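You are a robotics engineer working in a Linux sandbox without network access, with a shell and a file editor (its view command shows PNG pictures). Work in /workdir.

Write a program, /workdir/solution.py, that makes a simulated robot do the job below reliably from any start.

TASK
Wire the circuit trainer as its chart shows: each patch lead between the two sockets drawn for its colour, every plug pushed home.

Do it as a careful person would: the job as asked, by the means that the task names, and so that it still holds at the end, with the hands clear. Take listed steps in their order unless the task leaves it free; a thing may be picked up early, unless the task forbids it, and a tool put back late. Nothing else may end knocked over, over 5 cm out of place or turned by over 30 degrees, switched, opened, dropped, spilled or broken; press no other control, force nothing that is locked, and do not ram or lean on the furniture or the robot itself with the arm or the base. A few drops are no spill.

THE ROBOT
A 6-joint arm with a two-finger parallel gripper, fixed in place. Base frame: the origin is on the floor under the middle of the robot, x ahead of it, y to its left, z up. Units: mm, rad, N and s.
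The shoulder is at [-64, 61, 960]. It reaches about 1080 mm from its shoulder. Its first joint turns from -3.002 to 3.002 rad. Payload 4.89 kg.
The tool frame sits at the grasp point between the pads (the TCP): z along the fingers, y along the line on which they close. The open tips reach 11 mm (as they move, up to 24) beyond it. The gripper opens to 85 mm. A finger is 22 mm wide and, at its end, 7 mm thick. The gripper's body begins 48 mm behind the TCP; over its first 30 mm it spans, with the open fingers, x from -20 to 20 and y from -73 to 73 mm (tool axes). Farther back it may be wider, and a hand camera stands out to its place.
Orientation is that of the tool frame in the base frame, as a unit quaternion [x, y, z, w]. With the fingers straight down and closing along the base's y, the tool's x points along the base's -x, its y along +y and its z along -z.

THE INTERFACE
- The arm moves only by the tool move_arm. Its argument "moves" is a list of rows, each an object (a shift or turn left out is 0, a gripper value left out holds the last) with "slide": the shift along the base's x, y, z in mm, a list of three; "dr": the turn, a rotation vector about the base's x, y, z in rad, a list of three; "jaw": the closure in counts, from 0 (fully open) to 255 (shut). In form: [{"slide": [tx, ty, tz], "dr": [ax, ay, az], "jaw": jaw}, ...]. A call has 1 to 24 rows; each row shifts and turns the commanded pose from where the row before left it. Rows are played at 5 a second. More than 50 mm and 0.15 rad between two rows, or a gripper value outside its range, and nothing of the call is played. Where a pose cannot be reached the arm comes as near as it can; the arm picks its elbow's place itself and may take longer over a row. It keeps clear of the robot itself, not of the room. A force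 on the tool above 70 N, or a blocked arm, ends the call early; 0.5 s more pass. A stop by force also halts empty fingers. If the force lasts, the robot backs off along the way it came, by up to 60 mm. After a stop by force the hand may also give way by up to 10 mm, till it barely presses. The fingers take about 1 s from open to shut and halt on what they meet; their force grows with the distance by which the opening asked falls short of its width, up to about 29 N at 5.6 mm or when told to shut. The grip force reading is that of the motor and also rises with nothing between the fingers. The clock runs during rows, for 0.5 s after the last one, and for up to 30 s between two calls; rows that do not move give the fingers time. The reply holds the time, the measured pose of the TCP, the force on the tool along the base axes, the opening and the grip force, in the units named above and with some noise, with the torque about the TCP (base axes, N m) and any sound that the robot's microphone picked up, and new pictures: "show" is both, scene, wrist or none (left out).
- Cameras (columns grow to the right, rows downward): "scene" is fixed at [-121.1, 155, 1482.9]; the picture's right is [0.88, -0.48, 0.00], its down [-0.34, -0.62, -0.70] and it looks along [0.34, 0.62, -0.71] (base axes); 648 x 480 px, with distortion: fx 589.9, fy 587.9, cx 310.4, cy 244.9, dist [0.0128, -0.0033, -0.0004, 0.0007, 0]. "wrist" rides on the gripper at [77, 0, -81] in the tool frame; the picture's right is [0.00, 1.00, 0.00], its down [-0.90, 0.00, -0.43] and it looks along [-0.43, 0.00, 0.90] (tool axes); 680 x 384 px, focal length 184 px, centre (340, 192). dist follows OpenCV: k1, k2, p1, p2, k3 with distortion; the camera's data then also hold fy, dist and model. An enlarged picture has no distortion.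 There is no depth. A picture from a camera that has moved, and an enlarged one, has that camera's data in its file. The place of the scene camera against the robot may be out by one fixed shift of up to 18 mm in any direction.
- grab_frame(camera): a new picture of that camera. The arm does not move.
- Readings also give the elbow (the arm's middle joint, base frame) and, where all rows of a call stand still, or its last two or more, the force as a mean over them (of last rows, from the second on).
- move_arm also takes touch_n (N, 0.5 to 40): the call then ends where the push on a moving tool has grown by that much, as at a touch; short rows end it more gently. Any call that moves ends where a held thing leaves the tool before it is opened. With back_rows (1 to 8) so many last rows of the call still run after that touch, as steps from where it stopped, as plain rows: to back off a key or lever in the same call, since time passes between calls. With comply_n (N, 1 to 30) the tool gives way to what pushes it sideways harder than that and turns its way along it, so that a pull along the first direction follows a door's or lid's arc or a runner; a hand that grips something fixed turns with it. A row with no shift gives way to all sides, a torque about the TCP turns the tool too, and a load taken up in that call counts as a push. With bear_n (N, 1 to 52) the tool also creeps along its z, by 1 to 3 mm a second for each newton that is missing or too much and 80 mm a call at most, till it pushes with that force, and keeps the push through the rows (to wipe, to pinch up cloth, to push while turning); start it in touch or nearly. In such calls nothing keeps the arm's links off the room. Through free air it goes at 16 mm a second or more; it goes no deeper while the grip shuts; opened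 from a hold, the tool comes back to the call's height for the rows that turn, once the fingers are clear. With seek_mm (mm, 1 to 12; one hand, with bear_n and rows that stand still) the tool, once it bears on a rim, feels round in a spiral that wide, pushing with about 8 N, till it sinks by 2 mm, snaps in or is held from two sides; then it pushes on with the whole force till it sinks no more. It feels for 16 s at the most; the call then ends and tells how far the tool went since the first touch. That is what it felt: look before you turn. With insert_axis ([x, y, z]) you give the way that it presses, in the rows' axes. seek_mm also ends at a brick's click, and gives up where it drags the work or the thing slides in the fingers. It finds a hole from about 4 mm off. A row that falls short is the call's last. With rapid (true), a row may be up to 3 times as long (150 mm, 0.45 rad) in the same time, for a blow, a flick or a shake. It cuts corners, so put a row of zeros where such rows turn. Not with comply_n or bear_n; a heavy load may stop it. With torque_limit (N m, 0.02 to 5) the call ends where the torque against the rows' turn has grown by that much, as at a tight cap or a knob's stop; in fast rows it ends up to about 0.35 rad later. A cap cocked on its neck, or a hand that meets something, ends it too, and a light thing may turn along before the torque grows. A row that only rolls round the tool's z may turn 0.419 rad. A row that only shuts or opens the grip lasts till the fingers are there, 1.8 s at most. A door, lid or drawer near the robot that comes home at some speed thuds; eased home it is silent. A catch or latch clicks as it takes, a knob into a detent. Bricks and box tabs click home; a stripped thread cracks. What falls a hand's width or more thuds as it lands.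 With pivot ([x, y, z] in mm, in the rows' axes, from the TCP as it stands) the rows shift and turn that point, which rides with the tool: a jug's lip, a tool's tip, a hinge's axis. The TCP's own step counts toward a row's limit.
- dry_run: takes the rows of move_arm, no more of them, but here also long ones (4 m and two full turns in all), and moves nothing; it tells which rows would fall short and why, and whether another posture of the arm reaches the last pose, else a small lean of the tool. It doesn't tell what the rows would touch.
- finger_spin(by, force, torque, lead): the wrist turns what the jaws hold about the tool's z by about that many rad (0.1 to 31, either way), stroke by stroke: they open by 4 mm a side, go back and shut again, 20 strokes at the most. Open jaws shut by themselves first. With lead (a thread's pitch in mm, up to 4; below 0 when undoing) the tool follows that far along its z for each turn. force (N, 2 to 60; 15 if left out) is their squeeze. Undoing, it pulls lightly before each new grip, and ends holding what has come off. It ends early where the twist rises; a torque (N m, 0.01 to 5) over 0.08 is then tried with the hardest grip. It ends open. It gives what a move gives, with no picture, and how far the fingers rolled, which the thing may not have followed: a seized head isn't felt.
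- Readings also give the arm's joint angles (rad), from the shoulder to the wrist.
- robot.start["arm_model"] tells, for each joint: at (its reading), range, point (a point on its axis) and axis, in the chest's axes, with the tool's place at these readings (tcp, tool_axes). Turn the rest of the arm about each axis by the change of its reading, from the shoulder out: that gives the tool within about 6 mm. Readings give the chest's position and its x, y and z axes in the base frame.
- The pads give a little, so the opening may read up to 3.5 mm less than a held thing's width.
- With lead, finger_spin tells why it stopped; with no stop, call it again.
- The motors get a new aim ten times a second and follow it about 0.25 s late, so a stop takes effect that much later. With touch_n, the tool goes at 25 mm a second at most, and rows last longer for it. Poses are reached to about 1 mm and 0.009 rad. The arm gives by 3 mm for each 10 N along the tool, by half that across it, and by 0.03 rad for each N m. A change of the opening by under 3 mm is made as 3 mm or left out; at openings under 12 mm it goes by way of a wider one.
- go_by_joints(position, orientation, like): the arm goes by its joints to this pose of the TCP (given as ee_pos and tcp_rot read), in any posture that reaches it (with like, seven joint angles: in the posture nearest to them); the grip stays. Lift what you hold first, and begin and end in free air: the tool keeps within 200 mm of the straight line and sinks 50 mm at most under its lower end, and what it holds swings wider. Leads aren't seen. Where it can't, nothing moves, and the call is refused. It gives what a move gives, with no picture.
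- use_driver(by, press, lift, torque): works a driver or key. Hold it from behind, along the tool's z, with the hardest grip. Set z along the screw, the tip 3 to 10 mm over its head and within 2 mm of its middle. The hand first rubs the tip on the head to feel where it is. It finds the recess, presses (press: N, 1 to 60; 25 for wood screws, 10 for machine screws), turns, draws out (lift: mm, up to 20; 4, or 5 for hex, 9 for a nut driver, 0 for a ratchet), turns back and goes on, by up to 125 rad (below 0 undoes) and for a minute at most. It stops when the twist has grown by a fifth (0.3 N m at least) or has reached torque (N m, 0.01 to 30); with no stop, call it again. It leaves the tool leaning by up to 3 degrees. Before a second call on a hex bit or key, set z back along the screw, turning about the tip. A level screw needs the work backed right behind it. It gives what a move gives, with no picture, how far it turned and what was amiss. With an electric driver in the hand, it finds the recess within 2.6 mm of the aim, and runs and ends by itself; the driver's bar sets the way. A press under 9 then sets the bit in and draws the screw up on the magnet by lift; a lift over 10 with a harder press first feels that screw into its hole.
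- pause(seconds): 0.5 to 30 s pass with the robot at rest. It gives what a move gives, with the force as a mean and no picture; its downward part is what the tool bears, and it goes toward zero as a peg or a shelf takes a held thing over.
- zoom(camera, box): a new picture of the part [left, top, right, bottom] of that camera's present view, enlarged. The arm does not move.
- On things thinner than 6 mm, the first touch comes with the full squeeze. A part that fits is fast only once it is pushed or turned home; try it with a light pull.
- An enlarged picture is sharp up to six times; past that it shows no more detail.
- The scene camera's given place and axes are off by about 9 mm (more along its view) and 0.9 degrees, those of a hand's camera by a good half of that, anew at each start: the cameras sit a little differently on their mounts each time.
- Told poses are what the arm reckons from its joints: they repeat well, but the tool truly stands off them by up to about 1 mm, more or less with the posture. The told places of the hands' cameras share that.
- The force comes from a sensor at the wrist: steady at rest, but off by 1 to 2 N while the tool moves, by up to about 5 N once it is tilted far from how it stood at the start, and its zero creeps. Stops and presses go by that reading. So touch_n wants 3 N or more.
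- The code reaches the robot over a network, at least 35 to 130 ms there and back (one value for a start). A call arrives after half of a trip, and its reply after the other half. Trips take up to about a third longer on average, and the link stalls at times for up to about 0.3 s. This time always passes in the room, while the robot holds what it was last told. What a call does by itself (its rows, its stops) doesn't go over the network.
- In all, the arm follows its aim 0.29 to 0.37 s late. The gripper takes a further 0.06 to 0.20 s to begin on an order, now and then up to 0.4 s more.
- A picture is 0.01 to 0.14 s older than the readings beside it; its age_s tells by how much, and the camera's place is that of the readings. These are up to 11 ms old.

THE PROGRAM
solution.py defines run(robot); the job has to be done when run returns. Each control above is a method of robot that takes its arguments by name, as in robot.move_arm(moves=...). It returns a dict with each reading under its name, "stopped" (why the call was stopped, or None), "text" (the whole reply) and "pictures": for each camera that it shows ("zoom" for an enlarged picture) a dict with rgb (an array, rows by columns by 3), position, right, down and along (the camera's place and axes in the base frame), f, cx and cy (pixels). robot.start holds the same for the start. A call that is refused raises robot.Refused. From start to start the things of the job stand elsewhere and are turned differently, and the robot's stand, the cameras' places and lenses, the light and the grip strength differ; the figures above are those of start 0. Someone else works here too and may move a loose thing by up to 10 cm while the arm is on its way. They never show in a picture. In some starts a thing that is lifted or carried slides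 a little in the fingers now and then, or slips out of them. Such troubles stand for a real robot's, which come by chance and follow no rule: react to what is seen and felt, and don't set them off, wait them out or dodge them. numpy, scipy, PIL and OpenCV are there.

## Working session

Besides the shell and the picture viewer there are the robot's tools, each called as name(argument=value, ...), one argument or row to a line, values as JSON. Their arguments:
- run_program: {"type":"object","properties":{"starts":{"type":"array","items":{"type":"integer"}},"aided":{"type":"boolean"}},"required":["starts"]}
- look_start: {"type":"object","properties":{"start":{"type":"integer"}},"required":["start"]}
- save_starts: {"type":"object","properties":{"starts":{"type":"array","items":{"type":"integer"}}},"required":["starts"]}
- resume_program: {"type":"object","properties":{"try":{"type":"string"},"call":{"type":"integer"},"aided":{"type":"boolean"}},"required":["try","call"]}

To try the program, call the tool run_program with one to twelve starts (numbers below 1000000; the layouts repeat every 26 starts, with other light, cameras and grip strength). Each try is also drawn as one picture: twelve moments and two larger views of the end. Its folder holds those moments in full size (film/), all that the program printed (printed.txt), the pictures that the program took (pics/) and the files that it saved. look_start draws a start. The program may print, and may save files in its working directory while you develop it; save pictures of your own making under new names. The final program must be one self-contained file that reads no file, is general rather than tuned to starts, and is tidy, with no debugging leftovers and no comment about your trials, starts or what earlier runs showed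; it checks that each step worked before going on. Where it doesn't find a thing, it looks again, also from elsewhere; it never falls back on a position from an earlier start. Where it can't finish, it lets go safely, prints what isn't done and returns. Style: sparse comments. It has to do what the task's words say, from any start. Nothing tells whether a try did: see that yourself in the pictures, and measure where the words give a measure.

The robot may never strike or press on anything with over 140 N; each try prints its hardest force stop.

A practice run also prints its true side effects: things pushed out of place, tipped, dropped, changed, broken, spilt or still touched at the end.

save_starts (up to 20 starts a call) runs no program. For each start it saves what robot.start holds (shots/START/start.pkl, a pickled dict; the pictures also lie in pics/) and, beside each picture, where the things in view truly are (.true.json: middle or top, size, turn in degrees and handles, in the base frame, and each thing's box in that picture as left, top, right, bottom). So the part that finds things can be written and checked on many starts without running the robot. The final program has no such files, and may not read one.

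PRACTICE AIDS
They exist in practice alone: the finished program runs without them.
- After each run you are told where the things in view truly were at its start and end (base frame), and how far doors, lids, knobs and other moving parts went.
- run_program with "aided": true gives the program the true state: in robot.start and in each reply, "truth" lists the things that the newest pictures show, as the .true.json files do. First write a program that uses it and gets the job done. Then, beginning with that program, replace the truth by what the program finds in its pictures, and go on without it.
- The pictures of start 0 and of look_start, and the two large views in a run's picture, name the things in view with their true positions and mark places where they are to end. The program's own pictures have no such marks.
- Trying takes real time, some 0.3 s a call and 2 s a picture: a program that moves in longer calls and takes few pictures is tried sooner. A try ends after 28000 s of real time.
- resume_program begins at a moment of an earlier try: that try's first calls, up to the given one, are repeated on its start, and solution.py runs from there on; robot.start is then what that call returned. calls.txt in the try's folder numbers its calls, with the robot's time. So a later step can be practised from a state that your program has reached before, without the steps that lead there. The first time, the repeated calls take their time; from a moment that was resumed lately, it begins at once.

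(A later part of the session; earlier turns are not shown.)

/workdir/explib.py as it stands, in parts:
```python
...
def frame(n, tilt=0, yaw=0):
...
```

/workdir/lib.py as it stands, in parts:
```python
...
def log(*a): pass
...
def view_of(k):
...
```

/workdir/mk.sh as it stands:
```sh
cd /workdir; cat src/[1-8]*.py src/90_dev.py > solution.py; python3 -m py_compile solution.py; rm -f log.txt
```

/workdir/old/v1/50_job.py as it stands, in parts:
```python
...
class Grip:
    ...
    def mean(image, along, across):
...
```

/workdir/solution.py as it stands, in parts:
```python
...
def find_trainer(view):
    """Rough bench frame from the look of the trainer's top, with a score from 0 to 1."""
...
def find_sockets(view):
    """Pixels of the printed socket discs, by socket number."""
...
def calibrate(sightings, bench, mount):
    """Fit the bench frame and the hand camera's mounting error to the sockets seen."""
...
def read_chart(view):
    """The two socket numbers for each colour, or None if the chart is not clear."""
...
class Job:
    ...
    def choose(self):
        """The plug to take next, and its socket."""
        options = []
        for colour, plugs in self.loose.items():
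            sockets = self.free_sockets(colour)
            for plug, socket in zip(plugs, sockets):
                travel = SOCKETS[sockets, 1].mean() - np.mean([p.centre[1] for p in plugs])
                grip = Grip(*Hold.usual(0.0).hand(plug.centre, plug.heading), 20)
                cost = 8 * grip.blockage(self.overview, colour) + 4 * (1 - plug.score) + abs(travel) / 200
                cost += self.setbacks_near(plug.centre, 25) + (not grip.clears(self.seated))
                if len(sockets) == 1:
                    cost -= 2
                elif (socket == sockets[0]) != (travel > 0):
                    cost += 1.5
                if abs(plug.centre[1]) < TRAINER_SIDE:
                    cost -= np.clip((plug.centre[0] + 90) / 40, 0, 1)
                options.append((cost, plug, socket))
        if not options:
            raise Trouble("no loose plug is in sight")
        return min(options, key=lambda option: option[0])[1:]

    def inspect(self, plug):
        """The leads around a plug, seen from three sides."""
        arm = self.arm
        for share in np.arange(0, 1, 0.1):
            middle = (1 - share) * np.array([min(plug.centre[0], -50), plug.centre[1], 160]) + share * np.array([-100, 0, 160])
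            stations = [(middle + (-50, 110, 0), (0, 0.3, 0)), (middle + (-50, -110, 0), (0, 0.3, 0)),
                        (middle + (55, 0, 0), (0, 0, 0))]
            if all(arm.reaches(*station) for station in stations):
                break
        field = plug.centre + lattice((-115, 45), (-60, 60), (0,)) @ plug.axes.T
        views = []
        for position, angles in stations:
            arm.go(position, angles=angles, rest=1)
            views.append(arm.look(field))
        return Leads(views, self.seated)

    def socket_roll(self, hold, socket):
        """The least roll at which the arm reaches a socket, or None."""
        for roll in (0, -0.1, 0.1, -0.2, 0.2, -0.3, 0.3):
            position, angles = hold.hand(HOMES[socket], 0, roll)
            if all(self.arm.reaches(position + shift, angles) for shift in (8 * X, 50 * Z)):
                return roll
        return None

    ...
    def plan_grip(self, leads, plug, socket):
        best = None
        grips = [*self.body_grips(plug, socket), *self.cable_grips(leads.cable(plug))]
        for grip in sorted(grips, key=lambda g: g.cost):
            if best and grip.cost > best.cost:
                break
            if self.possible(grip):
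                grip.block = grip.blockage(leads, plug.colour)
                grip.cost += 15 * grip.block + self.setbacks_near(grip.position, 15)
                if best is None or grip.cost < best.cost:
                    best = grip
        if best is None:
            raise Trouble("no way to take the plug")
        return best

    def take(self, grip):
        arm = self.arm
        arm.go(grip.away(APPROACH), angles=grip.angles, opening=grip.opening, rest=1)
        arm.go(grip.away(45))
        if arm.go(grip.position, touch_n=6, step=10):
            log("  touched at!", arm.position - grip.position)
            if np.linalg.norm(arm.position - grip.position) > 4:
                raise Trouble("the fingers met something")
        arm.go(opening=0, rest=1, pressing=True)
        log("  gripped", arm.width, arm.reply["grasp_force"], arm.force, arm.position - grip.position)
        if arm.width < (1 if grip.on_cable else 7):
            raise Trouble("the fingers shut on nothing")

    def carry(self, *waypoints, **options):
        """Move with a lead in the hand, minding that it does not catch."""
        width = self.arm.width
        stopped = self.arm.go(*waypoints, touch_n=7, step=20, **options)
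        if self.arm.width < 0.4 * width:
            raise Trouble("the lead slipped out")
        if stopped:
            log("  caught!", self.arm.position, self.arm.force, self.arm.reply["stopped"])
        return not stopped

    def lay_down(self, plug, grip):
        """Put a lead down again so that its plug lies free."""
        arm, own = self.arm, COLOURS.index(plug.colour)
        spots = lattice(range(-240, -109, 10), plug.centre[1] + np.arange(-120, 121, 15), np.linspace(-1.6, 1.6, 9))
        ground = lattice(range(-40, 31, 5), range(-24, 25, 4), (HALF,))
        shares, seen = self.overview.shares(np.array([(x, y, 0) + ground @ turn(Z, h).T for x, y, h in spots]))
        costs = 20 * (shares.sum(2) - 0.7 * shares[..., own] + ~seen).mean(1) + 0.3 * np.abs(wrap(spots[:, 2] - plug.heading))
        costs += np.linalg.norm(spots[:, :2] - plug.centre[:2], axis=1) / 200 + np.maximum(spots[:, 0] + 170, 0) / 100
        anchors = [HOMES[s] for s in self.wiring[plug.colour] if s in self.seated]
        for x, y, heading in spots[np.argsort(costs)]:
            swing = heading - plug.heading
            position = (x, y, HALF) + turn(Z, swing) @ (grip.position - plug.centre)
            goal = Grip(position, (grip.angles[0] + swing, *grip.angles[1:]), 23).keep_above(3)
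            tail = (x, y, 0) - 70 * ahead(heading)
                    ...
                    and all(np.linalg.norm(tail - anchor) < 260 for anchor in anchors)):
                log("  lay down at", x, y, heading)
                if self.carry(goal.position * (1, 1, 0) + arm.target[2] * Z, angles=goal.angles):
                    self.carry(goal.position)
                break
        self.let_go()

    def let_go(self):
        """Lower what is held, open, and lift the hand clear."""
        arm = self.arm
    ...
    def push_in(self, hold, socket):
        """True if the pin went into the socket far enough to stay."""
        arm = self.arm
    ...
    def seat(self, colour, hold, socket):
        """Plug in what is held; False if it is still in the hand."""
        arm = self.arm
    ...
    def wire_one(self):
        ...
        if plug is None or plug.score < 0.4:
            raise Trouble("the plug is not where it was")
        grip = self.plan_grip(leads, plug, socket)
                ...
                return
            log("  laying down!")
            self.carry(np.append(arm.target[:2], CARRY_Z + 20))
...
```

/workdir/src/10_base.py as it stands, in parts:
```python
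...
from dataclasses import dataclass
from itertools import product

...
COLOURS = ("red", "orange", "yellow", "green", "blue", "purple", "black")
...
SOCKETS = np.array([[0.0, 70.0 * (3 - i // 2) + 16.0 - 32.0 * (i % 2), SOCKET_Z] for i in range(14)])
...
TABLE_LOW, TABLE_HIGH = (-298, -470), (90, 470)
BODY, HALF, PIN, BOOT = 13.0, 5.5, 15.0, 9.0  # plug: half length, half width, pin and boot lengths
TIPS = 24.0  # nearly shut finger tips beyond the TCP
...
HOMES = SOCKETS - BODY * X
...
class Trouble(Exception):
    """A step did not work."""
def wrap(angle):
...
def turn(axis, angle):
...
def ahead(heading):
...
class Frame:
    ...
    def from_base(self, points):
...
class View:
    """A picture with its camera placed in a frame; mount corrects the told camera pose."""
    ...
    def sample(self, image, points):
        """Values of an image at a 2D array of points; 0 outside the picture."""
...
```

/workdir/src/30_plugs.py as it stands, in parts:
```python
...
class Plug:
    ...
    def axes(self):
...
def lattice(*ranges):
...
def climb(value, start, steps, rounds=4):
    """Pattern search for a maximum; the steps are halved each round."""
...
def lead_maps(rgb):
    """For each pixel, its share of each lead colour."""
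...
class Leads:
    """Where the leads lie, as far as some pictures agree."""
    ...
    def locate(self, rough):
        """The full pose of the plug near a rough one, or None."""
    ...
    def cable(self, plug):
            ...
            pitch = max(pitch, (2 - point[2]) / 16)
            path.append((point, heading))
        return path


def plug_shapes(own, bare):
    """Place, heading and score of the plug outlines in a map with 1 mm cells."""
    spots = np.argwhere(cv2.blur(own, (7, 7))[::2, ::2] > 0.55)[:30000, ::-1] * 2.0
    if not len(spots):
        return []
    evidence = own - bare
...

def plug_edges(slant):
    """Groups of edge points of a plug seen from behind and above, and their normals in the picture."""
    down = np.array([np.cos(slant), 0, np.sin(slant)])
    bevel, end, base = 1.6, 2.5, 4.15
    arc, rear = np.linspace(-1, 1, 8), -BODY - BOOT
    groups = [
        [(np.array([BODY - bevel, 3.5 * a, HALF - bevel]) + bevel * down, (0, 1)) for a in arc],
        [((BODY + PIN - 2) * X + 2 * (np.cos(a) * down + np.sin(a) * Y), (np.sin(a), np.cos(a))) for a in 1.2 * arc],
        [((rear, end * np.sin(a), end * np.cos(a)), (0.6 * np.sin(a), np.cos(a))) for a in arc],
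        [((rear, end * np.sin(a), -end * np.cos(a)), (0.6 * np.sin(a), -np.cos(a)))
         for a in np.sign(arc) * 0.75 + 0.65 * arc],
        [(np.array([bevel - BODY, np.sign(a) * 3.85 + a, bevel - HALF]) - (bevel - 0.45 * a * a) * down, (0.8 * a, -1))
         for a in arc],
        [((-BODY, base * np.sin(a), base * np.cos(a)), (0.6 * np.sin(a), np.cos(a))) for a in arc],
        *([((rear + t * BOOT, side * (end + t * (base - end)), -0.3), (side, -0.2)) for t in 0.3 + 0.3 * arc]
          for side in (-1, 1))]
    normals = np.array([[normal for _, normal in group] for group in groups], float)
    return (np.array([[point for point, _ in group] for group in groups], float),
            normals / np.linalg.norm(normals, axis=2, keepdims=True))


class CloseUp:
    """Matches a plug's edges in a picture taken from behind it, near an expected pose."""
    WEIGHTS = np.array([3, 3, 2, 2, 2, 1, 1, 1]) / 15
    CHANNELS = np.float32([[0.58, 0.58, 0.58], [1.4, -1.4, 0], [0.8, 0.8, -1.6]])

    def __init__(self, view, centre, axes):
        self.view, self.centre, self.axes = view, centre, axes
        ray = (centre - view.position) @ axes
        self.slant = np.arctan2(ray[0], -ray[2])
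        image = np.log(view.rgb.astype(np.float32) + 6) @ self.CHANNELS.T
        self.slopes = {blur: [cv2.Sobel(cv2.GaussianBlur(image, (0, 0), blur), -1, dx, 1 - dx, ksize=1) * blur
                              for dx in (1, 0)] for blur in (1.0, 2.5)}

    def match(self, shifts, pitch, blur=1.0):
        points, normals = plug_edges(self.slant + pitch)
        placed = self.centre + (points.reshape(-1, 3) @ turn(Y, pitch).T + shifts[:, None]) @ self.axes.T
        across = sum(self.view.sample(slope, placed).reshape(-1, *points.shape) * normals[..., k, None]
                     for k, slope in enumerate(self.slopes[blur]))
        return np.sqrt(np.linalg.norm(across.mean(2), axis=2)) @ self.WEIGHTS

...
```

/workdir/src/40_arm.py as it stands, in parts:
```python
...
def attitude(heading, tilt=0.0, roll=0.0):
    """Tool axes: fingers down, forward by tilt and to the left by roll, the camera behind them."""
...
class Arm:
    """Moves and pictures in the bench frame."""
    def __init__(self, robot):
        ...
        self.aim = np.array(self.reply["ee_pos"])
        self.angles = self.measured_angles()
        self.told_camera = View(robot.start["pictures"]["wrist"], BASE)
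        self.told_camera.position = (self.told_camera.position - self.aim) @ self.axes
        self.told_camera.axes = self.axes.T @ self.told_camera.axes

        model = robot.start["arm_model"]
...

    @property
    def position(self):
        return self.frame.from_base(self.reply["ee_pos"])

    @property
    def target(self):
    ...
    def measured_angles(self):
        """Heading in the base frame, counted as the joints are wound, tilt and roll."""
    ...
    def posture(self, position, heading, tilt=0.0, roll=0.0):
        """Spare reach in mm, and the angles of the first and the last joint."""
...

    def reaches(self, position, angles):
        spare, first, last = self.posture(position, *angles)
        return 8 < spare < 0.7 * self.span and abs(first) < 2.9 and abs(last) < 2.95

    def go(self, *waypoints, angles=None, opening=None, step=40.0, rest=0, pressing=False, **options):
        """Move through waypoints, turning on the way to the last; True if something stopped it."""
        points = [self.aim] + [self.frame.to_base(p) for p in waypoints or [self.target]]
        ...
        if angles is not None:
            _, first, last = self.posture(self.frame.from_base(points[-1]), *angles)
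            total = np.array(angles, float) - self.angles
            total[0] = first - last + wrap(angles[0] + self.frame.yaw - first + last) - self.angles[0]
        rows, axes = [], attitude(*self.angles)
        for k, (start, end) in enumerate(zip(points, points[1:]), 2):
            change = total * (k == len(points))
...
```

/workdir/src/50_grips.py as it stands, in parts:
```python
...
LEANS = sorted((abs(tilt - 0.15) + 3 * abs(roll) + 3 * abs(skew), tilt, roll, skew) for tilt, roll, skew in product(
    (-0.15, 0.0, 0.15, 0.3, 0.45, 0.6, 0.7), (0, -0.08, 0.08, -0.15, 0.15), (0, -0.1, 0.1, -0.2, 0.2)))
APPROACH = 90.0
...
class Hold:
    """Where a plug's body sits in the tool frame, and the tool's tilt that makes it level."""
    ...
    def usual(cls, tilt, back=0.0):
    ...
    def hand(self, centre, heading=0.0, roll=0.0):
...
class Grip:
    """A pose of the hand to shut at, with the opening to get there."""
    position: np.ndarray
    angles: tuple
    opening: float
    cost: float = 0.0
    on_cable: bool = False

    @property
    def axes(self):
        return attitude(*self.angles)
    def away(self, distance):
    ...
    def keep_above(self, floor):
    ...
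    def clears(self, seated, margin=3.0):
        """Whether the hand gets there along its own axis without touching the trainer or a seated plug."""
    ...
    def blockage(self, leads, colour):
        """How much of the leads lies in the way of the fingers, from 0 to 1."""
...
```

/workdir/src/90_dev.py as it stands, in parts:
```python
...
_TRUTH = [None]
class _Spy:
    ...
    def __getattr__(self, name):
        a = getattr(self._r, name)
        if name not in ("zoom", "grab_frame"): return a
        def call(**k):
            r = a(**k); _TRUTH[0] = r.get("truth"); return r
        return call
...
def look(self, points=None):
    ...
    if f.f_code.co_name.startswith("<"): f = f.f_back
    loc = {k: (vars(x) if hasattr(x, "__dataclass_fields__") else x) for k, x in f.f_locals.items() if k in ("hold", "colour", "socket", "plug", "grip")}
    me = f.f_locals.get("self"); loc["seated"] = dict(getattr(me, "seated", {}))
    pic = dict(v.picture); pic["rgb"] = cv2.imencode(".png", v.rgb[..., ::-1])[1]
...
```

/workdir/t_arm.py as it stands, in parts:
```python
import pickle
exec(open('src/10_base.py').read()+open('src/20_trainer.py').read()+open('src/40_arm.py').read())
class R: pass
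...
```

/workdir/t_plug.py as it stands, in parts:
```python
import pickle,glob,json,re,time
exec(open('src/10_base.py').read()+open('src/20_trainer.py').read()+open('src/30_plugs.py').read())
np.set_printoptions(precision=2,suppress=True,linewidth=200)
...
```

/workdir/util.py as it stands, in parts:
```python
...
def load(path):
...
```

View /workdir/view/a.png

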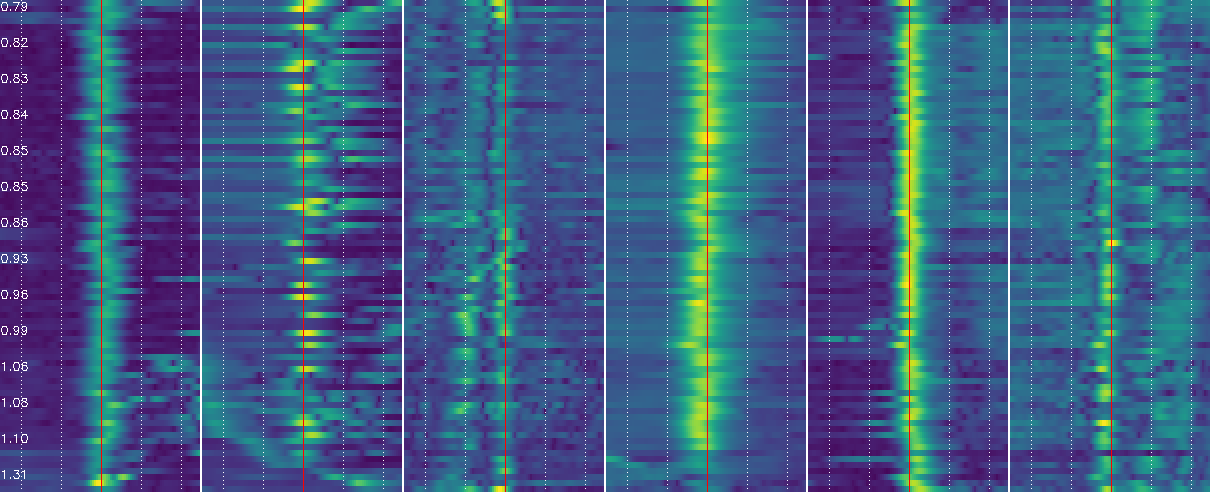

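```bash
cd /workdir && cp -r src old/v2 && python3 - <<'E'
s=open('src/30_plugs.py').read()
i=s.index("def plug_edges")
s=s[:i]+'''def plug_edges(slant):
    """Groups of edge points of a plug seen from behind and above, and their normals in the picture."""
    down = np.array([np.cos(slant), 0, np.sin(slant)])
    bevel, cable, end, base = 1.6, 1.5, 2.5, 4.15
    arc, rear = np.linspace(-1, 1, 8), -BODY - BOOT

    def rim(x, radius, angles, up=1):
        return [((x, radius * np.sin(a), up * radius * np.cos(a)), (0.6 * np.sin(a), up * np.cos(a))) for a in angles]

    groups = [
        [(np.array([BODY - bevel, 3.5 * a, HALF - bevel]) + bevel * down, (0, 1)) for a in arc],
        [((BODY + PIN - 2) * X + 2 * (np.cos(a) * down + np.sin(a) * Y), (np.sin(a), np.cos(a))) for a in 1.2 * arc],
        [(np.array([bevel - BODY, np.sign(a) * 3.85 + a, bevel - HALF]) - (bevel - 0.45 * a * a) * down, (0.8 * a, -1))
         for a in arc],
        rim(rear, cable, 0.8 * arc), rim(rear, end, arc), rim(-BODY - 0.1, base, arc),
        rim(rear, end, np.sign(arc) * 0.75 + 0.65 * arc, -1),
        *([((rear + t * BOOT, side * (end + t * (base - end)), -0.3), (side, -0.2)) for t in 0.3 + 0.3 * arc]
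          for side in (-1, 1))]
    normals = np.array([[normal for _, normal in group] for group in groups], float)
    return (np.array([[point for point, _ in group] for group in groups], float),
            normals / np.linalg.norm(normals, axis=2, keepdims=True))


class CloseUp:
    """Matches a plug in a picture taken from behind it, near an expected pose."""
    # For each group of edges: the weight of its contrast, of the plug's colour inside it, and outside it.
    WEIGHTS = np.array([[3, 3, 2, 1, 2, 1, 2, 1, 1], [1, 0, 2, 0, 0, 0, 1.5, 0.8, 0.8], [-1.5, 0, -1.5, 0, 0, 0, 0, 0, 0]]) / 15
    CHANNELS = np.float32([[0.58, 0.58, 0.58], [1.4, -1.4, 0], [0.8, 0.8, -1.6]])

    def __init__(self, view, colour, centre, axes):
        self.view, self.centre, self.axes = view, centre, axes
        ray = (centre - view.position) @ axes
        self.slant = np.arctan2(ray[0], -ray[2])
        self.own = cv2.GaussianBlur(lead_maps(view.rgb)[..., COLOURS.index(colour)], (0, 0), 2)
        image = np.log(view.rgb.astype(np.float32) + 6) @ self.CHANNELS.T
        self.slopes = {blur: [cv2.Sobel(cv2.GaussianBlur(image, (0, 0), blur), -1, dx, 1 - dx, ksize=1) * blur
                              for dx in (1, 0)] for blur in (1.0, 2.5)}

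    def match(self, shifts, pitch, blur):
        points, normals = plug_edges(self.slant + pitch)
        placed = self.centre + (points.reshape(-1, 3) @ turn(Y, pitch).T + shifts[:, None]) @ self.axes.T
        across = sum(self.view.sample(slope, placed).reshape(-1, *points.shape) * normals[..., k, None]
                     for k, slope in enumerate(self.slopes[blur]))
        contrast = np.sqrt(np.linalg.norm(across.mean(2), axis=2))
        if self.slant + pitch > 1.1:  # the body hides the pin
            contrast[:, 1] = contrast.mean(1)
        outward = 1.2 * normals.reshape(-1, 2) @ self.view.axes[:, :2].T
        sides = [self.view.sample(self.own, placed + way * outward).reshape(-1, *points.shape[:2]).mean(2)
                 for way in (-1, 1)]
        return sum(values @ weights for values, weights in zip([contrast, *sides], self.WEIGHTS))

    def gap(self):
        """How far the plug stands out from the expected pose along its axis, or None if it is not there."""
        shifts = lattice(np.arange(-17, 1.5, 0.25), (-0.5, 0, 0.5), (0,))
        shift = shifts[self.match(shifts, 0.0, 2.5).argmax()]
        top = self.centre + (shift + lattice(range(-20, 11, 2), (-1.5, 1.5), (3.5,))) @ self.axes.T
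        return -shift[0] if self.view.sample(self.own, top[None]).mean() > 0.5 else None


def held_pose(closeups):
    """Shift and pitch of a held plug against its expected pose, and how well the pictures match them."""
    ways = turn(Y, -closeups[0].slant).T  # down the picture, across it, toward the camera

    def match(shifts, pitch, blur):
        return np.mean([closeup.match(shifts @ ways, pitch, blur) for closeup in closeups], 0)

    def merit(shifts, pitch, blur):
        depth = shifts[:, 2]
        surprise = np.minimum(0.003 * depth ** 2 + 2 * pitch ** 2, 0.02 + 0.001 * depth ** 2 + 0.2 * pitch ** 2)
        return match(shifts, pitch, blur) - surprise

    shifts = lattice(np.arange(-12, 12, 0.33), np.arange(-1.5, 2.1, 0.5), (-5, -2, 0, 2, 5))
    pitches = np.arange(-0.48, 0.5, 0.03)
    merits = np.array([merit(shifts, pitch, 2.5) for pitch in pitches])
    row, column = np.unravel_index(merits.argmax(), merits.shape)
    pose = np.append(shifts[column], pitches[row])
    steps = np.r_[np.diag([0.3, 0.3, 1.5, 0.02]), [[0, 0, 1.5, 0.02], [0.15, 0, 1.5, 0.02]]]
    for blur in (2.5, 1.0):
        pose = climb(lambda p: merit(p[None, :3], p[3], blur)[0], pose, steps, 3)
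    return pose[:3] @ ways, pose[3], match(pose[None, :3], pose[3], 1.0)[0]
'''
open('src/30_plugs.py','w').write(s)
E
cat > t_est3.py <<'E'
from lib import *
S=pickle.load(open('view/S.pkl','rb'))
groups=[]
for s in S:
    if s['n']==1: groups.append([])
    if groups and s['n']<=3: groups[-1].append(s)
def evaluate(perturb):
    rng=np.random.default_rng(0); E=[]
    for g in groups:
        s=g[-1]; h0=Hold(**s['prior'])
        true=Hold(h0.offset+h0.axes@(np.mean([x['shift'] for x in g],0)+(0.3,0,0.7)),h0.tilt+np.mean([x['pitch'] for x in g]))
        h=h0
        if perturb:
            dp=rng.normal(0,0.15); h=Hold(h0.offset+h0.axes@np.array([rng.normal(0,2),0,rng.normal(0,1.5)+dp*4]),h0.tilt+dp)
        cs=[CloseUp(view_of(x['k']),x['colour'],x['k']['position']+x['k']['axes']@h.offset,x['k']['axes']@h.axes) for x in g]
        sh,p,m=held_pose(cs); e=Hold(h.offset+h.axes@sh,h.tilt+p)
        tip=(e.offset+28*e.axes[:,0]-true.offset-28*true.axes[:,0])@true.axes
        E.append([tip[0],tip[2],np.degrees(e.tilt-true.tilt),m])
        if abs(tip[2])>1.5 or abs(E[-1][2])>2.2 or m<1: print('   ',s['run'],s['i'],len(g),s['colour'],round(h0.tilt,2),np.round(E[-1],2),s['shift'].round(1),round(np.degrees(s['pitch'])))
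    E=np.array(E); M=np.median(E,0)
    print(perturb,'med',M,'mad',1.48*np.median(np.abs(E-M),0),'bad z',(np.abs(E[:,1])>1.8).sum(),'bad p',(np.abs(E[:,2])>3).sum(),'of',len(E),flush=True)
t=time.time();evaluate(0);print(time.time()-t);evaluate(1)
E
python3 t_est3.py
```

```text
    012_start2 54 3 blue 0.7 [ 1.04  0.38 -0.59  0.91] [-0.1 -0.2 -0. ] 0
    012_start2 72 2 red 0.62 [ 1.49  0.09 -0.36  0.96] [-0.3 -0.5 -0.6] -2
    012_start2 96 1 red 0.1 [18.37 14.98 -4.3   0.71] [-15.7  -0.1   1.8] 15
    012_start2 113 2 blue 0.51 [ 1.53  0.04 -0.08  0.99] [-0.6 -0.  -0.3] 1
    012_start5 160 1 blue 0.6 [ 1.69  0.03 -0.29  1.  ] [-0.6  0.7 -0.2] 0
0 med [ 0.44  0.03 -0.29  1.17] mad [0.96 0.6  0.39 0.08] bad z 1 bad p 1 of 52
151.20314121246338
    012_start2 54 3 blue 0.7 [ 1.97  0.51 -1.24  0.92] [-0.1 -0.2 -0. ] 0
    012_start2 72 2 red 0.62 [ 1.14  0.18 -0.25  0.96] [-0.3 -0.5 -0.6] -2
    012_start2 96 1 red 0.1 [17.07 15.33 -3.79  0.72] [-15.7  -0.1   1.8] 15
    012_start4 149 2 green 0.15 [ 1.46 -1.07 -3.46  1.2 ] [ 1.3  0.9 -0.4] -1
    012_start5 21 2 orange 0.15 [ 2.52 -0.36 -2.52  1.16] [-0.2 -0.2  0.1] 0
    012_start5 51 2 yellow 0.39 [-3.87  2.    1.38  1.15] [ 0.8 -0.8 -1.1] 1
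    012_start5 160 1 blue 0.6 [ 2.65 -0.1  -0.64  0.99] [-0.6  0.7 -0.2] 0
1 med [ 0.46 -0.02 -0.41  1.17] mad [0.79 0.66 0.45 0.07] bad z 2 bad p 2 of 52
```

```bash
cd /workdir && python3 - <<'E'
s=open('src/30_plugs.py').read()
s=s.replace("""    shifts = lattice(np.arange(-12, 12, 0.33), np.arange(-1.5, 2.1, 0.5), (-5, -2, 0, 2, 5))
    pitches = np.arange(-0.48, 0.5, 0.03)""","""    shifts = lattice(np.arange(-12, 12, 0.4), (-0.9, -0.3, 0.3, 0.9), (-5, -2, 0, 2, 5))
    pitches = np.arange(-0.48, 0.5, 0.04)""")
s=s.replace('''            path.append((point, heading))
        return path
''','''            path.append((point, heading))
        return path

    def lying_over(self, plug):
        """The colours that lie across a plug or its cable."""
        path = np.array([plug.centre + BODY * plug.axes[:, 0], plug.centre] + [point for point, _ in self.cable(plug)])
        shares = self.shares(np.linspace(path[:-1], path[1:], 8))[0].max((0, 1))
        return {colour for colour, share in zip(COLOURS, shares) if share > 0.8} - {plug.colour}
''')
open('src/30_plugs.py','w').write(s)

s=open('src/40_arm.py').read()
s=s.replace("abs(first) < 2.9 and abs(last) < 2.95","abs(first) < 2.9 and abs(last) < 3.0")
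s=s.replace('''"""Move through waypoints, turning on the way to the last; True if something stopped it."""''','''"""Move through waypoints, turning on the way to the last; True if a touch that was felt for stopped it."""''')
s=s.replace('''        rows, axes = [], attitude(*self.angles)
''','''        rows, axes = [], attitude(*self.angles)
''')
s=s.replace('''                self.angles = self.measured_angles()
        return stopped
''','''                self.angles = self.measured_angles()
        if stopped and not options:
            raise Trouble(self.reply["stopped"])
        return stopped
''')
s=s.replace('''            _, first, last = self.posture(self.frame.from_base(points[-1]), *angles)
            total = np.array(angles, float) - self.angles
            total[0] = first - last + wrap(angles[0] + self.frame.yaw - first + last) - self.angles[0]
''','''            heading = self.wound(self.frame.from_base(points[-1]), angles) + self.frame.yaw
            total = np.array([heading, *angles[1:]]) - self.angles
''')
s=s.replace('''    def reaches(self''','''    def wound(self, position, angles):
        """A heading, with the whole turns that the last joint's range makes of it."""
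        _, first, last = self.posture(position, *angles)
        heading = first - last - self.frame.yaw
        return heading + wrap(angles[0] - heading)

    def reaches(self''')
s=s.replace('''    @property
    def heading(self):
        return wrap(self.angles[0] - self.frame.yaw)

''','')
open('src/40_arm.py','w').write(s)

s=open('src/50_grips.py').read()
s=s.replace('''    """A pose of the hand to shut at, with the opening to get there."""
    position: np.ndarray
    angles: tuple
    opening: float
    cost: float = 0.0
    on_cable: bool = False
''','''    """A pose of the hand to shut at, with the opening to get there."""
    position: np.ndarray
    angles: tuple
    opening: float
    cost: float = 0.0
    spot: np.ndarray = None  # the point of the lead that is taken
    tail: float = 0.0  # how far along the cable from the plug's middle that is
    swing: float = 0.0  # of the hand against the lead
''')
s=s.replace("(-0.15, 0.0, 0.15, 0.3, 0.45, 0.6, 0.7)","(-0.15, 0.0, 0.15, 0.3, 0.45, 0.6)")
open('src/50_grips.py','w').write(s)
s=open('src/10_base.py').read()
s=s.replace("from itertools import product","from itertools import permutations, product")
open('src/10_base.py','w').write(s)
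E
cat > src/60_job.py <<'E'


# ---------------------------------------------------------------- the job

CARRY_Z = 130.0
HOIST_Z = 395.0
DROP, DROOP = 350.0, 70.0  # a hoisted lead hangs this far below and behind the hand
HOME_GAP, LOOSE_GAP = 1.25, 7.0  # a plug is home within the first, and stays in within the second
SURVEY_POINTS = ((-110, 0, 290), (-110, 150, 290), (-100, -90, 240), (-50, 40, 300))


def under_loop(point, sockets):
    """Whether a point on the table lies under the loop of a lead between two sockets."""
    ys = SOCKETS[sockets, 1]
    return ((point[1] - ys.mean()) / (np.ptp(ys) / 2 + 15)) ** 4 + (point[0] / 172) ** 4 < 1


class Job:
    """Each lead is lifted clear of the others and wired on top of them, so that none is threaded through another."""

    def __init__(self, robot):
        self.robot = robot
        self.arm = Arm(robot)
        self.wiring = {}
        self.seated = set()
        self.overview = None
        self.loose = {}
        self.setbacks = []

    def colour_of(self, socket):
        return next(colour for colour, sockets in self.wiring.items() if socket in sockets)

    def free_sockets(self, colour):
        return [socket for socket in self.wiring[colour] if socket not in self.seated]

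    def covered(self, point):
        return any(under_loop(point, self.wiring[colour]) for colour in COLOURS if not self.free_sockets(colour))

    def setbacks_near(self, point, radius):
        return sum(np.linalg.norm((point - other)[:2]) < radius for other in self.setbacks)

    # Looking

    def find_bench(self):
        arm = self.arm
        score, arm.frame = find_trainer(View(self.robot.start["pictures"]["scene"]))
        sightings = []
        for position, angles in (((-150, 0, 260), (0, 0.6, 0)), ((-100, 130, 150), (-0.6, 0.6, 0)),
                                 ((-60, 130, 100), (0, 0.5, 0)), ((-100, -90, 150), (0.5, 0.7, 0)),
                                 ((-60, -110, 100), (0, 0.5, -0.3)), ((-100, 0, 130), (0, 0.7, 0.4))):
            arm.go(position, angles=angles, opening=85, rest=1)
            view = arm.look()
            seen = find_sockets(view)
            if len(seen) >= 4:
                sightings.append((view.picture, seen))
                arm.frame, arm.mount, miss = calibrate(sightings, arm.frame, arm.mount)
        log("bench", score, arm.frame.origin, arm.frame.yaw, arm.mount, miss, [len(s) for _, s in sightings])

    def study_chart(self):
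        """Read the chart until two readings agree."""
        readings = []
        for position in ((-70, 0, 460), (-60, 40, 430), (-100, -40, 460), (-130, 0, 400), (-40, 0, 400)):
            self.arm.go(position, angles=(0, 0.85, 0), rest=1)
            wiring = read_chart(self.arm.look([[x, y, z] for x, z in ((110, 100), (230, 450)) for y in (-300, 300)]))
            log("chart", wiring is not None)
            if wiring and wiring in readings:
                self.wiring = wiring
                return
            readings.append(wiring)
        raise Trouble("the chart could not be read")

    def survey(self, position):
        """Find the loose plugs, and check the sockets that do not look as expected."""
        arm = self.arm
        arm.go(position, angles=(0, 0, 0), opening=24, rest=1)
        views = [arm.look(lattice((-300, 60), (-30 * side, 460 * side), (0,))) for side in (1, -1)]
        shares = [view.sample(lead_maps(view.rgb)[..., k].copy(), HOMES[:, None] + lattice(range(-16, 1, 4), (0,), (3,))).mean(1)
                  for view, k in product(views, range(len(COLOURS)))]
        shares = np.reshape(shares, (len(views), len(COLOURS), -1)).max(0)
        for socket in range(len(SOCKETS)):
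            if (shares[COLOURS.index(self.colour_of(socket)), socket] > 0.5) != (socket in self.seated):
                log("  doubt!", socket, shares[COLOURS.index(self.colour_of(socket)), socket])
                self.check_socket(socket)
        self.overview = Leads(views, self.seated)
        found = self.overview.plugs([colour for colour in COLOURS if self.free_sockets(colour)])
        self.loose = {colour: plugs[:len(self.free_sockets(colour))] for colour, plugs in found.items() if plugs}

    def inspect(self, plug):
        """The leads around a plug, seen from three sides."""
        arm = self.arm
        for middle in np.linspace((min(plug.centre[0], -50), plug.centre[1], 160), (-100, 0, 160), 11):
            stations = [(middle + (-50, 110, 0), (0, 0.3, 0)), (middle + (-50, -110, 0), (0, 0.3, 0)),
                        (middle + (55, 0, 0), (0, 0, 0))]
            if all(arm.reaches(*station) for station in stations):
                break
        field = plug.centre + lattice((-165 if self.covered(plug.centre) else -115, 45), (-60, 60), (0,)) @ plug.axes.T
        views = []
        for position, angles in stations:
            arm.go(position, angles=angles, rest=1)
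            views.append(arm.look(field))
        return Leads(views, self.seated)

    def gap(self, socket):
        """How far the right plug stands out of a socket, or None if it is not in it."""
        view = self.arm.look(HOMES[socket] + [[-45, 0, 0], [25, 0, 0]])
        return CloseUp(view, self.colour_of(socket), HOMES[socket], np.eye(3)).gap()

    # Planning

    def order_costs(self):
        """For each lead taken next, how much of the later ones would have to lie under finished loops."""
        untouched = [colour for colour in self.loose if len(self.free_sockets(colour)) == 2]
        under = {(first, later): {k for k, plug in enumerate(self.loose[later])
                                  if self.covered(plug.centre) or under_loop(plug.centre, self.wiring[first])}
                 for first, later in permutations(untouched, 2)}
        costs = {}
        for order in permutations(untouched) if untouched else ():
            cost = sum(len(set().union(*(under[first, later] for first in order[:k]))) ** 2
                       for k, later in enumerate(order))
            cost += sum(self.covered(plug.centre) for plug in self.loose[order[0]]) ** 2
            costs[order[0]] = min(cost / 2, costs.get(order[0], np.inf))
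        return costs

    def choose(self):
        """The plug to take next: that of a lead that is begun, or else one that lies free and on top."""
        order_costs, options = self.order_costs(), []
        for colour, plugs in self.loose.items():
            buried = any(self.overview.lying_over(plug) & set(self.loose) for plug in plugs)
            for plug in plugs:
                grip = Grip(*Hold.usual(0.0).hand(plug.centre, plug.heading), 20)
                cost = order_costs.get(colour, -6) + 2.5 * buried + 0.6 * self.covered(plug.centre)
                cost += 3 * grip.blockage(self.overview, colour) + 2 * (1 - plug.score)
                options.append((cost + self.setbacks_near(plug.centre, 25) + (not grip.clears(self.seated)), plug))
            log("   ", colour, order_costs.get(colour), buried, [round(o[0], 1) for o in options[-len(plugs):]])
        if not options:
            raise Trouble("no loose plug is in sight")
        return min(options, key=lambda option: option[0])[1]

    def clutter(self, colour, places):
        """How much of the other leads lies about a plug at each x, y and heading."""
        ground = lattice(range(-30, 26, 3), range(-20, 21, 3), (3,))
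        shares, seen = self.overview.shares(np.array([(x, y, 0) + ground @ turn(Z, h).T for x, y, h in places]))
        return (np.delete(shares, COLOURS.index(colour), 2).sum(2) + ~seen).mean(1)

    def plan_landing(self, colour, anchor, heading, hand_angles, side=0):
        """Cost and hand position for setting down the far end of a lead whose near end goes to the anchor."""
        places = []
        for length, angle in product((170, 200, 230, 260), np.r_[np.arange(0.35, 1.4, 0.1), -np.arange(0.35, 1.4, 0.1)]):
            spot = anchor - length * ahead(heading - angle)
            if -262 < spot[0] < -130 and not self.covered(spot + 25 * X):
                cost = abs(length - 215) / 150 + 0.3 * abs(abs(angle) - 0.7) + 0.7 * (side * angle < 0)
                places.append((*spot[:2], wrap(heading + np.sign(angle) * (2.05 - 0.3 * abs(angle))), cost))
        best = (np.inf, None)
        for (x, y, lie, cost), clutter in zip(places, self.clutter(colour, [p[:3] for p in places]) if places else ()):
            over = (x, y, HOIST_Z) + DROOP * ahead(heading)
            pick = Hold.usual(0.3).hand(np.array([x, y, HALF]), lie)
            cost += 15 * clutter + (abs(self.arm.wound(*pick) - self.arm.wound(pick[0], (0, 0, 0))) > np.pi)
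            if cost < best[0] and self.arm.reaches(over, hand_angles) and self.arm.posture(pick[0], *pick[1])[0] > 30:
                best = (cost, over)
        return best

    def socket_landing(self, socket, tilt):
        colour = self.colour_of(socket)
        side = np.sign(SOCKETS[self.wiring[colour], 1].mean() - SOCKETS[socket, 1])
        return self.plan_landing(colour, SOCKETS[socket] - 50 * X, 0, (0, tilt, 0), side)

    def socket_roll(self, hold, socket):
        """The least roll at which the arm reaches a socket, or None."""
        for roll in (0, -0.1, 0.1, -0.2, 0.2, -0.3, 0.3):
            position, angles = hold.hand(HOMES[socket], 0, roll)
            if all(self.arm.reaches(position + shift, angles) for shift in (8 * X, 50 * Z)):
                return roll
        return None

    def possible(self, grip):
        return grip.clears(self.seated) and all(self.arm.reaches(grip.away(d), grip.angles) for d in (0, APPROACH))

    def body_grips(self, plug, socket):
        tilts = set()
        for cost, tilt, roll, skew in LEANS:
            angles = (plug.heading + skew, tilt, roll)
            axes = attitude(*angles)
            hold = Hold.usual(tilt + plug.pitch)
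            if tilt in tilts or not self.possible(Grip(plug.centre - axes @ hold.offset, angles, 18)):
                continue
            tilts.add(tilt)
            cost += 1.5 * (not hold.fit_to_push or self.socket_roll(hold, socket) is None) + 0.3 * (hold.tilt < 0.1)
            for back, side, opening, floor in product((0, 5, 10), (0, -2, 2), (23, 18), (1, 4)):
                if abs(side) < opening / 2 - 7:
                    position = plug.centre - axes @ (Hold.usual(hold.tilt, back).offset + side * Y)
                    extra = 0.04 * back + 0.05 * abs(side) + 0.03 * (23 - opening) + 0.05 * floor
                    yield Grip(position, angles, opening, cost + extra, plug.centre).keep_above(floor)

    def cable_grips(self, path):
        for k, (point, heading) in list(enumerate(path))[2::2]:
            for tilt, swing in product((0, 0.3), (0, np.pi)):
                angles = (heading + swing, tilt, 0)
                position = point - (TIPS - 6) * attitude(*angles)[:, 2]
                yield Grip(position, angles, 15, 2.0 + 0.04 * k + tilt + 0.1 * swing, point,
                           BODY + BOOT + 6 * (k + 1), swing).keep_above(0.5)

    def plan_grip(self, leads, plug, socket):
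        best = None
        for grip in sorted([*self.body_grips(plug, socket), *self.cable_grips(leads.cable(plug))], key=lambda g: g.cost):
            if best and grip.cost > best.cost:
                break
            if self.possible(grip):
                grip.block = grip.blockage(leads, plug.colour)
                grip.cost += 15 * grip.block + self.setbacks_near(grip.spot, 12) + 4 * self.covered(grip.spot)
                if best is None or grip.cost < best.cost:
                    best = grip
        if best is None:
            raise Trouble("no way to take the plug")
        return best

    # Handling leads

    def take(self, grip, colour):
        arm = self.arm
        arm.go(grip.away(APPROACH), angles=grip.angles, opening=grip.opening, rest=1)
        view = arm.look(grip.spot + lattice((-40, 40), (-40, 40), (0,)))
        near = grip.spot + lattice(range(-6, 7, 2), (-1.5, 0, 1.5), (0,)) @ turn(Z, grip.angles[0]).T
        own = view.sample(lead_maps(view.rgb)[..., COLOURS.index(colour)].copy(), near[None]).mean()
        log("  there", own)
        if own < 0.15:
            raise Trouble("the lead has been moved")
        arm.go(grip.away(45))
        arm.go(grip.position, touch_n=6, step=10)
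        if (grip.position - arm.position) @ grip.axes[:, 2] > 3:
            log("  touched at!", arm.position - grip.position, arm.force)
            raise Trouble("the fingers met something")
        arm.go(opening=0, rest=1, pressing=True)
        if not grip.tail and arm.width > 2 * HALF + 0.4:
            log("  again!", arm.width)
            arm.go(opening=arm.width + 5)
            arm.go(opening=0, rest=1, pressing=True)
        log("  gripped", arm.width, arm.reply["grasp_force"], arm.force, arm.position - grip.position)
        if arm.width < (1 if grip.tail else 7):
            raise Trouble("the fingers shut on nothing")

    def carry(self, *waypoints, **options):
        """Move with a lead in the hand; False if it catches."""
        width = self.arm.width
        stopped = self.arm.go(*waypoints, touch_n=6, step=20, **options)
        if self.arm.width < 0.4 * width:
            raise Trouble("the lead slipped out")
        if stopped:
            log("  caught!", self.arm.position, self.arm.force, self.arm.reply["stopped"])
        return not stopped

    def lift(self, plug, grip):
        """Raise a lead from the table, drawing it out first if its plug lies under a loop."""
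        point = grip.away(50)
        waypoints = [point]
        if grip.tail and self.covered(plug.centre):
            point = point - grip.tail * ahead(grip.angles[0] - grip.swing)
            point[0] = max(point[0], TABLE_LOW[0] + 30)
            waypoints.append(point)
        if not self.carry(*waypoints, (np.clip(point[0] + 20, -230, -70), point[1], CARRY_Z)):
            raise Trouble("the lead is caught")

    def hoist(self, angles):
        """Raise a lead until it hangs clear of the table."""
        arm = self.arm
        spots = lattice(range(-200, -129, 10), range(-400, 401, 10), (HOIST_Z,))
        for spot in spots[np.argsort(np.linalg.norm(spots - arm.target, axis=1))]:
            if arm.reaches(spot, angles):
                if not self.carry(spot, angles=angles):
                    raise Trouble("the lead is caught")
                return

    def land(self, over, angles, tail, goal):
        """Stand the hanging plug on the table, and let it lie down while the hand comes over the goal."""
        log("  land from", over)
        if over is not None:
            self.arm.go(over, angles=angles, step=20, rest=8)
            self.arm.go((*over[:2], DROP + 5 - tail), step=15)
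        self.arm.go((*goal[:2], CARRY_Z), angles=angles, step=15)

    def lay_down(self, plug, grip, hanging):
        """Put a lead down again so that its plug lies free."""
        arm, colour = self.arm, plug.colour
        places = lattice(range(-250, -109, 14), plug.centre[1] + np.arange(-150, 151, 15), np.linspace(-1.5, 1.5, 9))
        costs = 20 * self.clutter(colour, places) + np.linalg.norm(places[:, :2] - plug.centre[:2], axis=1) / 200
        costs += [3 * self.covered(place + 20 * X) + self.setbacks_near(place, 30) for place in places]
        costs += 0.3 * np.abs(np.abs(places[:, 2]) - 1 if hanging else wrap(places[:, 2] - plug.heading))
        anchors = [HOMES[socket] for socket in self.wiring[colour] if socket in self.seated]
        for x, y, heading in places[np.argsort(costs)]:
            angles = (heading + grip.swing, grip.angles[1] + plug.pitch * (not grip.tail), 0)
            spot = (x, y, HALF) - grip.tail * ahead(heading)
            goal = Grip(spot + attitude(*angles) @ grip.axes.T @ (grip.position - grip.spot), angles, 23).keep_above(3)
            behind = (x, y, 0) - max(grip.tail, 70) * ahead(heading)
            if (self.possible(goal) and behind[0] > TABLE_LOW[0]
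                    and all(np.linalg.norm(behind - anchor) < 310 - max(grip.tail, 70) for anchor in anchors)):
                log("  lay down at", x, y, heading)
                if hanging:
                    self.land(self.plan_landing(colour, behind, heading, angles)[1], angles, grip.tail, goal.position)
                if self.carry((*goal.position[:2], CARRY_Z), angles=angles):
                    self.carry(goal.position)
                break
        self.let_go()

    def let_go(self):
        """Lower what is held, open, and lift the hand clear."""
        arm = self.arm
        if 1 < arm.width < 17 and arm.reply["grasp_force"] > 10 and arm.position[2] > 45 and arm.position[0] < -60:
            arm.go((*arm.target[:2], 35), touch_n=5, step=20)
        arm.go(opening=max(arm.width, 20) + 3)
        arm.go(arm.target - max(CARRY_Z - arm.target[2], 0) * arm.axes[:, 2])

    # Plugging in

    def line_up(self, colour, hold, socket):
        """Bring the pin before its socket and see how the plug sits in the hand; None if that will not do."""
        arm, expected = self.arm, hold
        for stations in [[(70, 55)]] + 3 * [[(28, 12), (12, 0)]]:
            roll = self.socket_roll(hold, socket)
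            if roll is None or not hold.fit_to_push:
                log("  unfit!", hold.offset, hold.tilt, roll)
                return None
            closeups = []
            for gap, above in stations:
                position, angles = hold.hand(HOMES[socket] + (-PIN - gap, 0, above), 0, roll)
                if arm.target[2] > position[2] + 25 and not self.carry((*position[:2], arm.target[2]), angles=angles):
                    return None
                if not self.carry(position, angles=angles, rest=1):
                    return None
                view = arm.look(arm.position + (hold.offset + np.outer((-34, 44), hold.axes[:, 0])) @ arm.axes.T)
                closeups.append(CloseUp(view, colour, arm.position + arm.axes @ expected.offset, arm.axes @ expected.axes))
            shift, pitch, match = held_pose(closeups)
            log("  in hand", shift, np.degrees(pitch), match)
            if match < 0.8:
                return None
            before, hold = hold, Hold(expected.offset + expected.axes @ shift, expected.tilt + pitch)
            if len(stations) > 1 and np.linalg.norm(hold.offset - before.offset) < 4 and abs(hold.tilt - before.tilt) < 0.07:
                return hold if self.socket_roll(hold, socket) is not None else None
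        return None

    def press(self, home):
        """Push the held plug home, and ease off."""
        arm = self.arm
        rest = arm.force
        arm.go(home + 8 * X, step=4, rest=2, pressing=True)
        log("  pushed", arm.position - home, arm.force - rest)
        arm.go((arm.position[0] + 1, *home[1:]), rest=1, pressing=True)

    def push_in(self, hold, socket):
        """True if the pin went into the socket far enough to stay."""
        arm = self.arm
        home, angles = hold.hand(HOMES[socket], 0, self.socket_roll(hold, socket))
        arm.go(home - (PIN + 9) * X, angles=angles, rest=1)
        arm.go(home - (PIN + 3) * X, step=3, rest=1, touch_n=9)
        rest = arm.force
        home[1:] += (arm.target - arm.position)[1:]
        if arm.go(home - (PIN + 2) * X, home - 8 * X, touch_n=10, step=4) and arm.position[0] < home[0] - 11:
            log("  missed!", arm.position - home, arm.force - rest)
            arm.go(bear_n=10, seek_mm=4, insert_axis=ahead(arm.frame.yaw).tolist(), rest=4)
            log("  sought", arm.position - home, arm.force - rest, arm.reply["stopped"])
            home[1:] = arm.position[1:]
        log("  entered", arm.position - home, arm.force - rest)
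        if arm.position[0] > home[0] - 12:
            self.press(home)
            gap = self.gap(socket)
            log("  held gap", gap)
            if gap is not None and gap < LOOSE_GAP:
                return True
        arm.go(home - (PIN + 14) * X, step=8, rest=1)
        return False

    def release(self):
        self.arm.go(opening=20)
        self.arm.go(self.arm.target - 50 * self.arm.axes[:, 2], rest=1)

    def seat(self, colour, hold, socket):
        """Plug in what is held; False if it is still in the hand."""
        for _ in range(3):
            hold = self.line_up(colour, hold, socket)
            if hold is None:
                return False
            if self.push_in(hold, socket):
                self.release()
                gap = self.gap(socket)
                log("  seated", gap, "!" * int(gap is None or gap > HOME_GAP))
                if gap is not None and gap < HOME_GAP:
                    self.seated.add(socket)
                else:
                    self.check_socket(socket)
                return True
        return False

    def check_socket(self, socket):
        """Look closely at a socket, and press its plug home if it stands out; True if it is home."""
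        arm = self.arm
        holds = [(Hold.usual(tilt), self.socket_roll(Hold.usual(tilt), socket)) for tilt in (0.15, 0.3, 0.45, 0.6)]
        holds = sorted((option for option in holds if option[1] is not None), key=lambda option: abs(option[1]))
        gap = None
        for hold, roll in (3 * holds)[:4]:
            home = Grip(*hold.hand(HOMES[socket], 0, roll), 20)
            arm.go(home.away(50), angles=home.angles, opening=home.opening, rest=1)
            gap = self.gap(socket)
            log("  check", socket, gap)
            if gap is not None and gap < HOME_GAP:
                break
            if gap is not None and gap < PIN - 3:
                arm.go(home.position - gap * X, touch_n=6, step=10)
                if abs(arm.position[2] - home.position[2]) < 3:
                    arm.go(opening=0, rest=1, pressing=True)
                    self.press(home.position)
                self.release()
        if gap is not None and gap < LOOSE_GAP:
            self.seated.add(socket)
        else:
            self.seated.discard(socket)
        return gap is not None and gap < HOME_GAP

    def wire_one(self):
        arm = self.arm
        rough = self.choose()
        colour, free = rough.colour, self.free_sockets(rough.colour)
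        socket = min(free, key=lambda s: self.socket_landing(s, 0.3)[0])
        log(arm.reply["time_s"], rough.colour, "->", socket, rough.centre, rough.heading, rough.score)
        self.setbacks.append(rough.centre)
        leads = self.inspect(rough)
        plug = leads.locate(rough)
        if plug is None or plug.score < 0.4:
            raise Trouble("the plug is not where it was")
        grip = self.plan_grip(leads, plug, socket)
        log("  plug", plug.centre, plug.heading, plug.pitch, plug.score, "grip", grip.position - plug.centre, np.array(grip.angles), grip.opening, grip.cost, grip.block, "cable!" * (grip.tail > 0))
        self.setbacks[-1] = grip.spot
        self.take(grip, colour)
        hold = Hold((plug.centre - arm.position) @ arm.axes * (1, 0, 1), grip.angles[1] + plug.pitch)
        square = not grip.tail and arm.width < 2 * HALF + 0.8
        self.lift(plug, grip)
        hanging = len(free) == 2
        if hanging:
            self.hoist((grip.swing, max(grip.angles[1], 0), 0))
        if square and hold.fit_to_push and self.socket_roll(hold, socket) is not None:
            if hanging:
                self.land(self.socket_landing(socket, hold.tilt)[1], (0, hold.tilt, 0), 0, SOCKETS[socket] - 100 * X)
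                hanging = False
            if self.seat(colour, hold, socket):
                self.setbacks.pop()
                return
            self.carry((min(arm.target[0], -70), arm.target[1], CARRY_Z))
        log("  laying down!")
        self.lay_down(plug, grip, hanging)

    def wire_all(self):
        """Go on until every plug is seen to be home, or until nothing helps any more."""
        most, idle = 0, 0
        while idle < 12:
            try:
                self.survey(SURVEY_POINTS[idle // 2 % len(SURVEY_POINTS)])
                if len(self.seated) < len(SOCKETS):
                    self.wire_one()
                elif all([self.check_socket(socket) for socket in range(len(SOCKETS))]):
                    return True
            except (Trouble, self.robot.Refused) as trouble:
                log("  TROUBLE", trouble)
                self.let_go()
            idle = 0 if len(self.seated) > most else idle + 1
            most = max(most, len(self.seated))
        return False

    def run(self):
        self.find_bench()
        self.study_chart()
        done = self.wire_all()
        self.arm.go((-110, 0, 250), angles=(0, 0, 0), rest=1)
        self.arm.look(lattice((-250, 20), (-280, 280), (0,)))
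        print("seated", len(self.seated), done)


def run(robot):
    Job(robot).run()
E
python3 - <<'E'
s=open('/workdir/src/90_dev.py').read()
s=s.replace("""        if name not in ("zoom", "grab_frame"): return a
        def call(**k):
            r = a(**k); _TRUTH[0] = r.get("truth"); return r""","""        if name not in ("zoom", "grab_frame", "move_arm"): return a
        def call(**k):
            r = a(**k)
            if name != "move_arm": _TRUTH[0] = r.get("truth")
            elif r["stopped"] and "as was asked" not in r["stopped"]: log("  STOP", r["stopped"])
            return r""")
s=s.replace('("hold", "colour", "socket", "plug", "grip")','("hold", "expected", "colour", "socket", "plug", "grip")').replace('dict(getattr(me, "seated", {}))','set(getattr(me, "seated", ()))')
open('/workdir/src/90_dev.py','w').write(s)
E
sh mk.sh; python3 -c "import ast;ast.parse(open('solution.py').read())"
```

```text
(no output)
```

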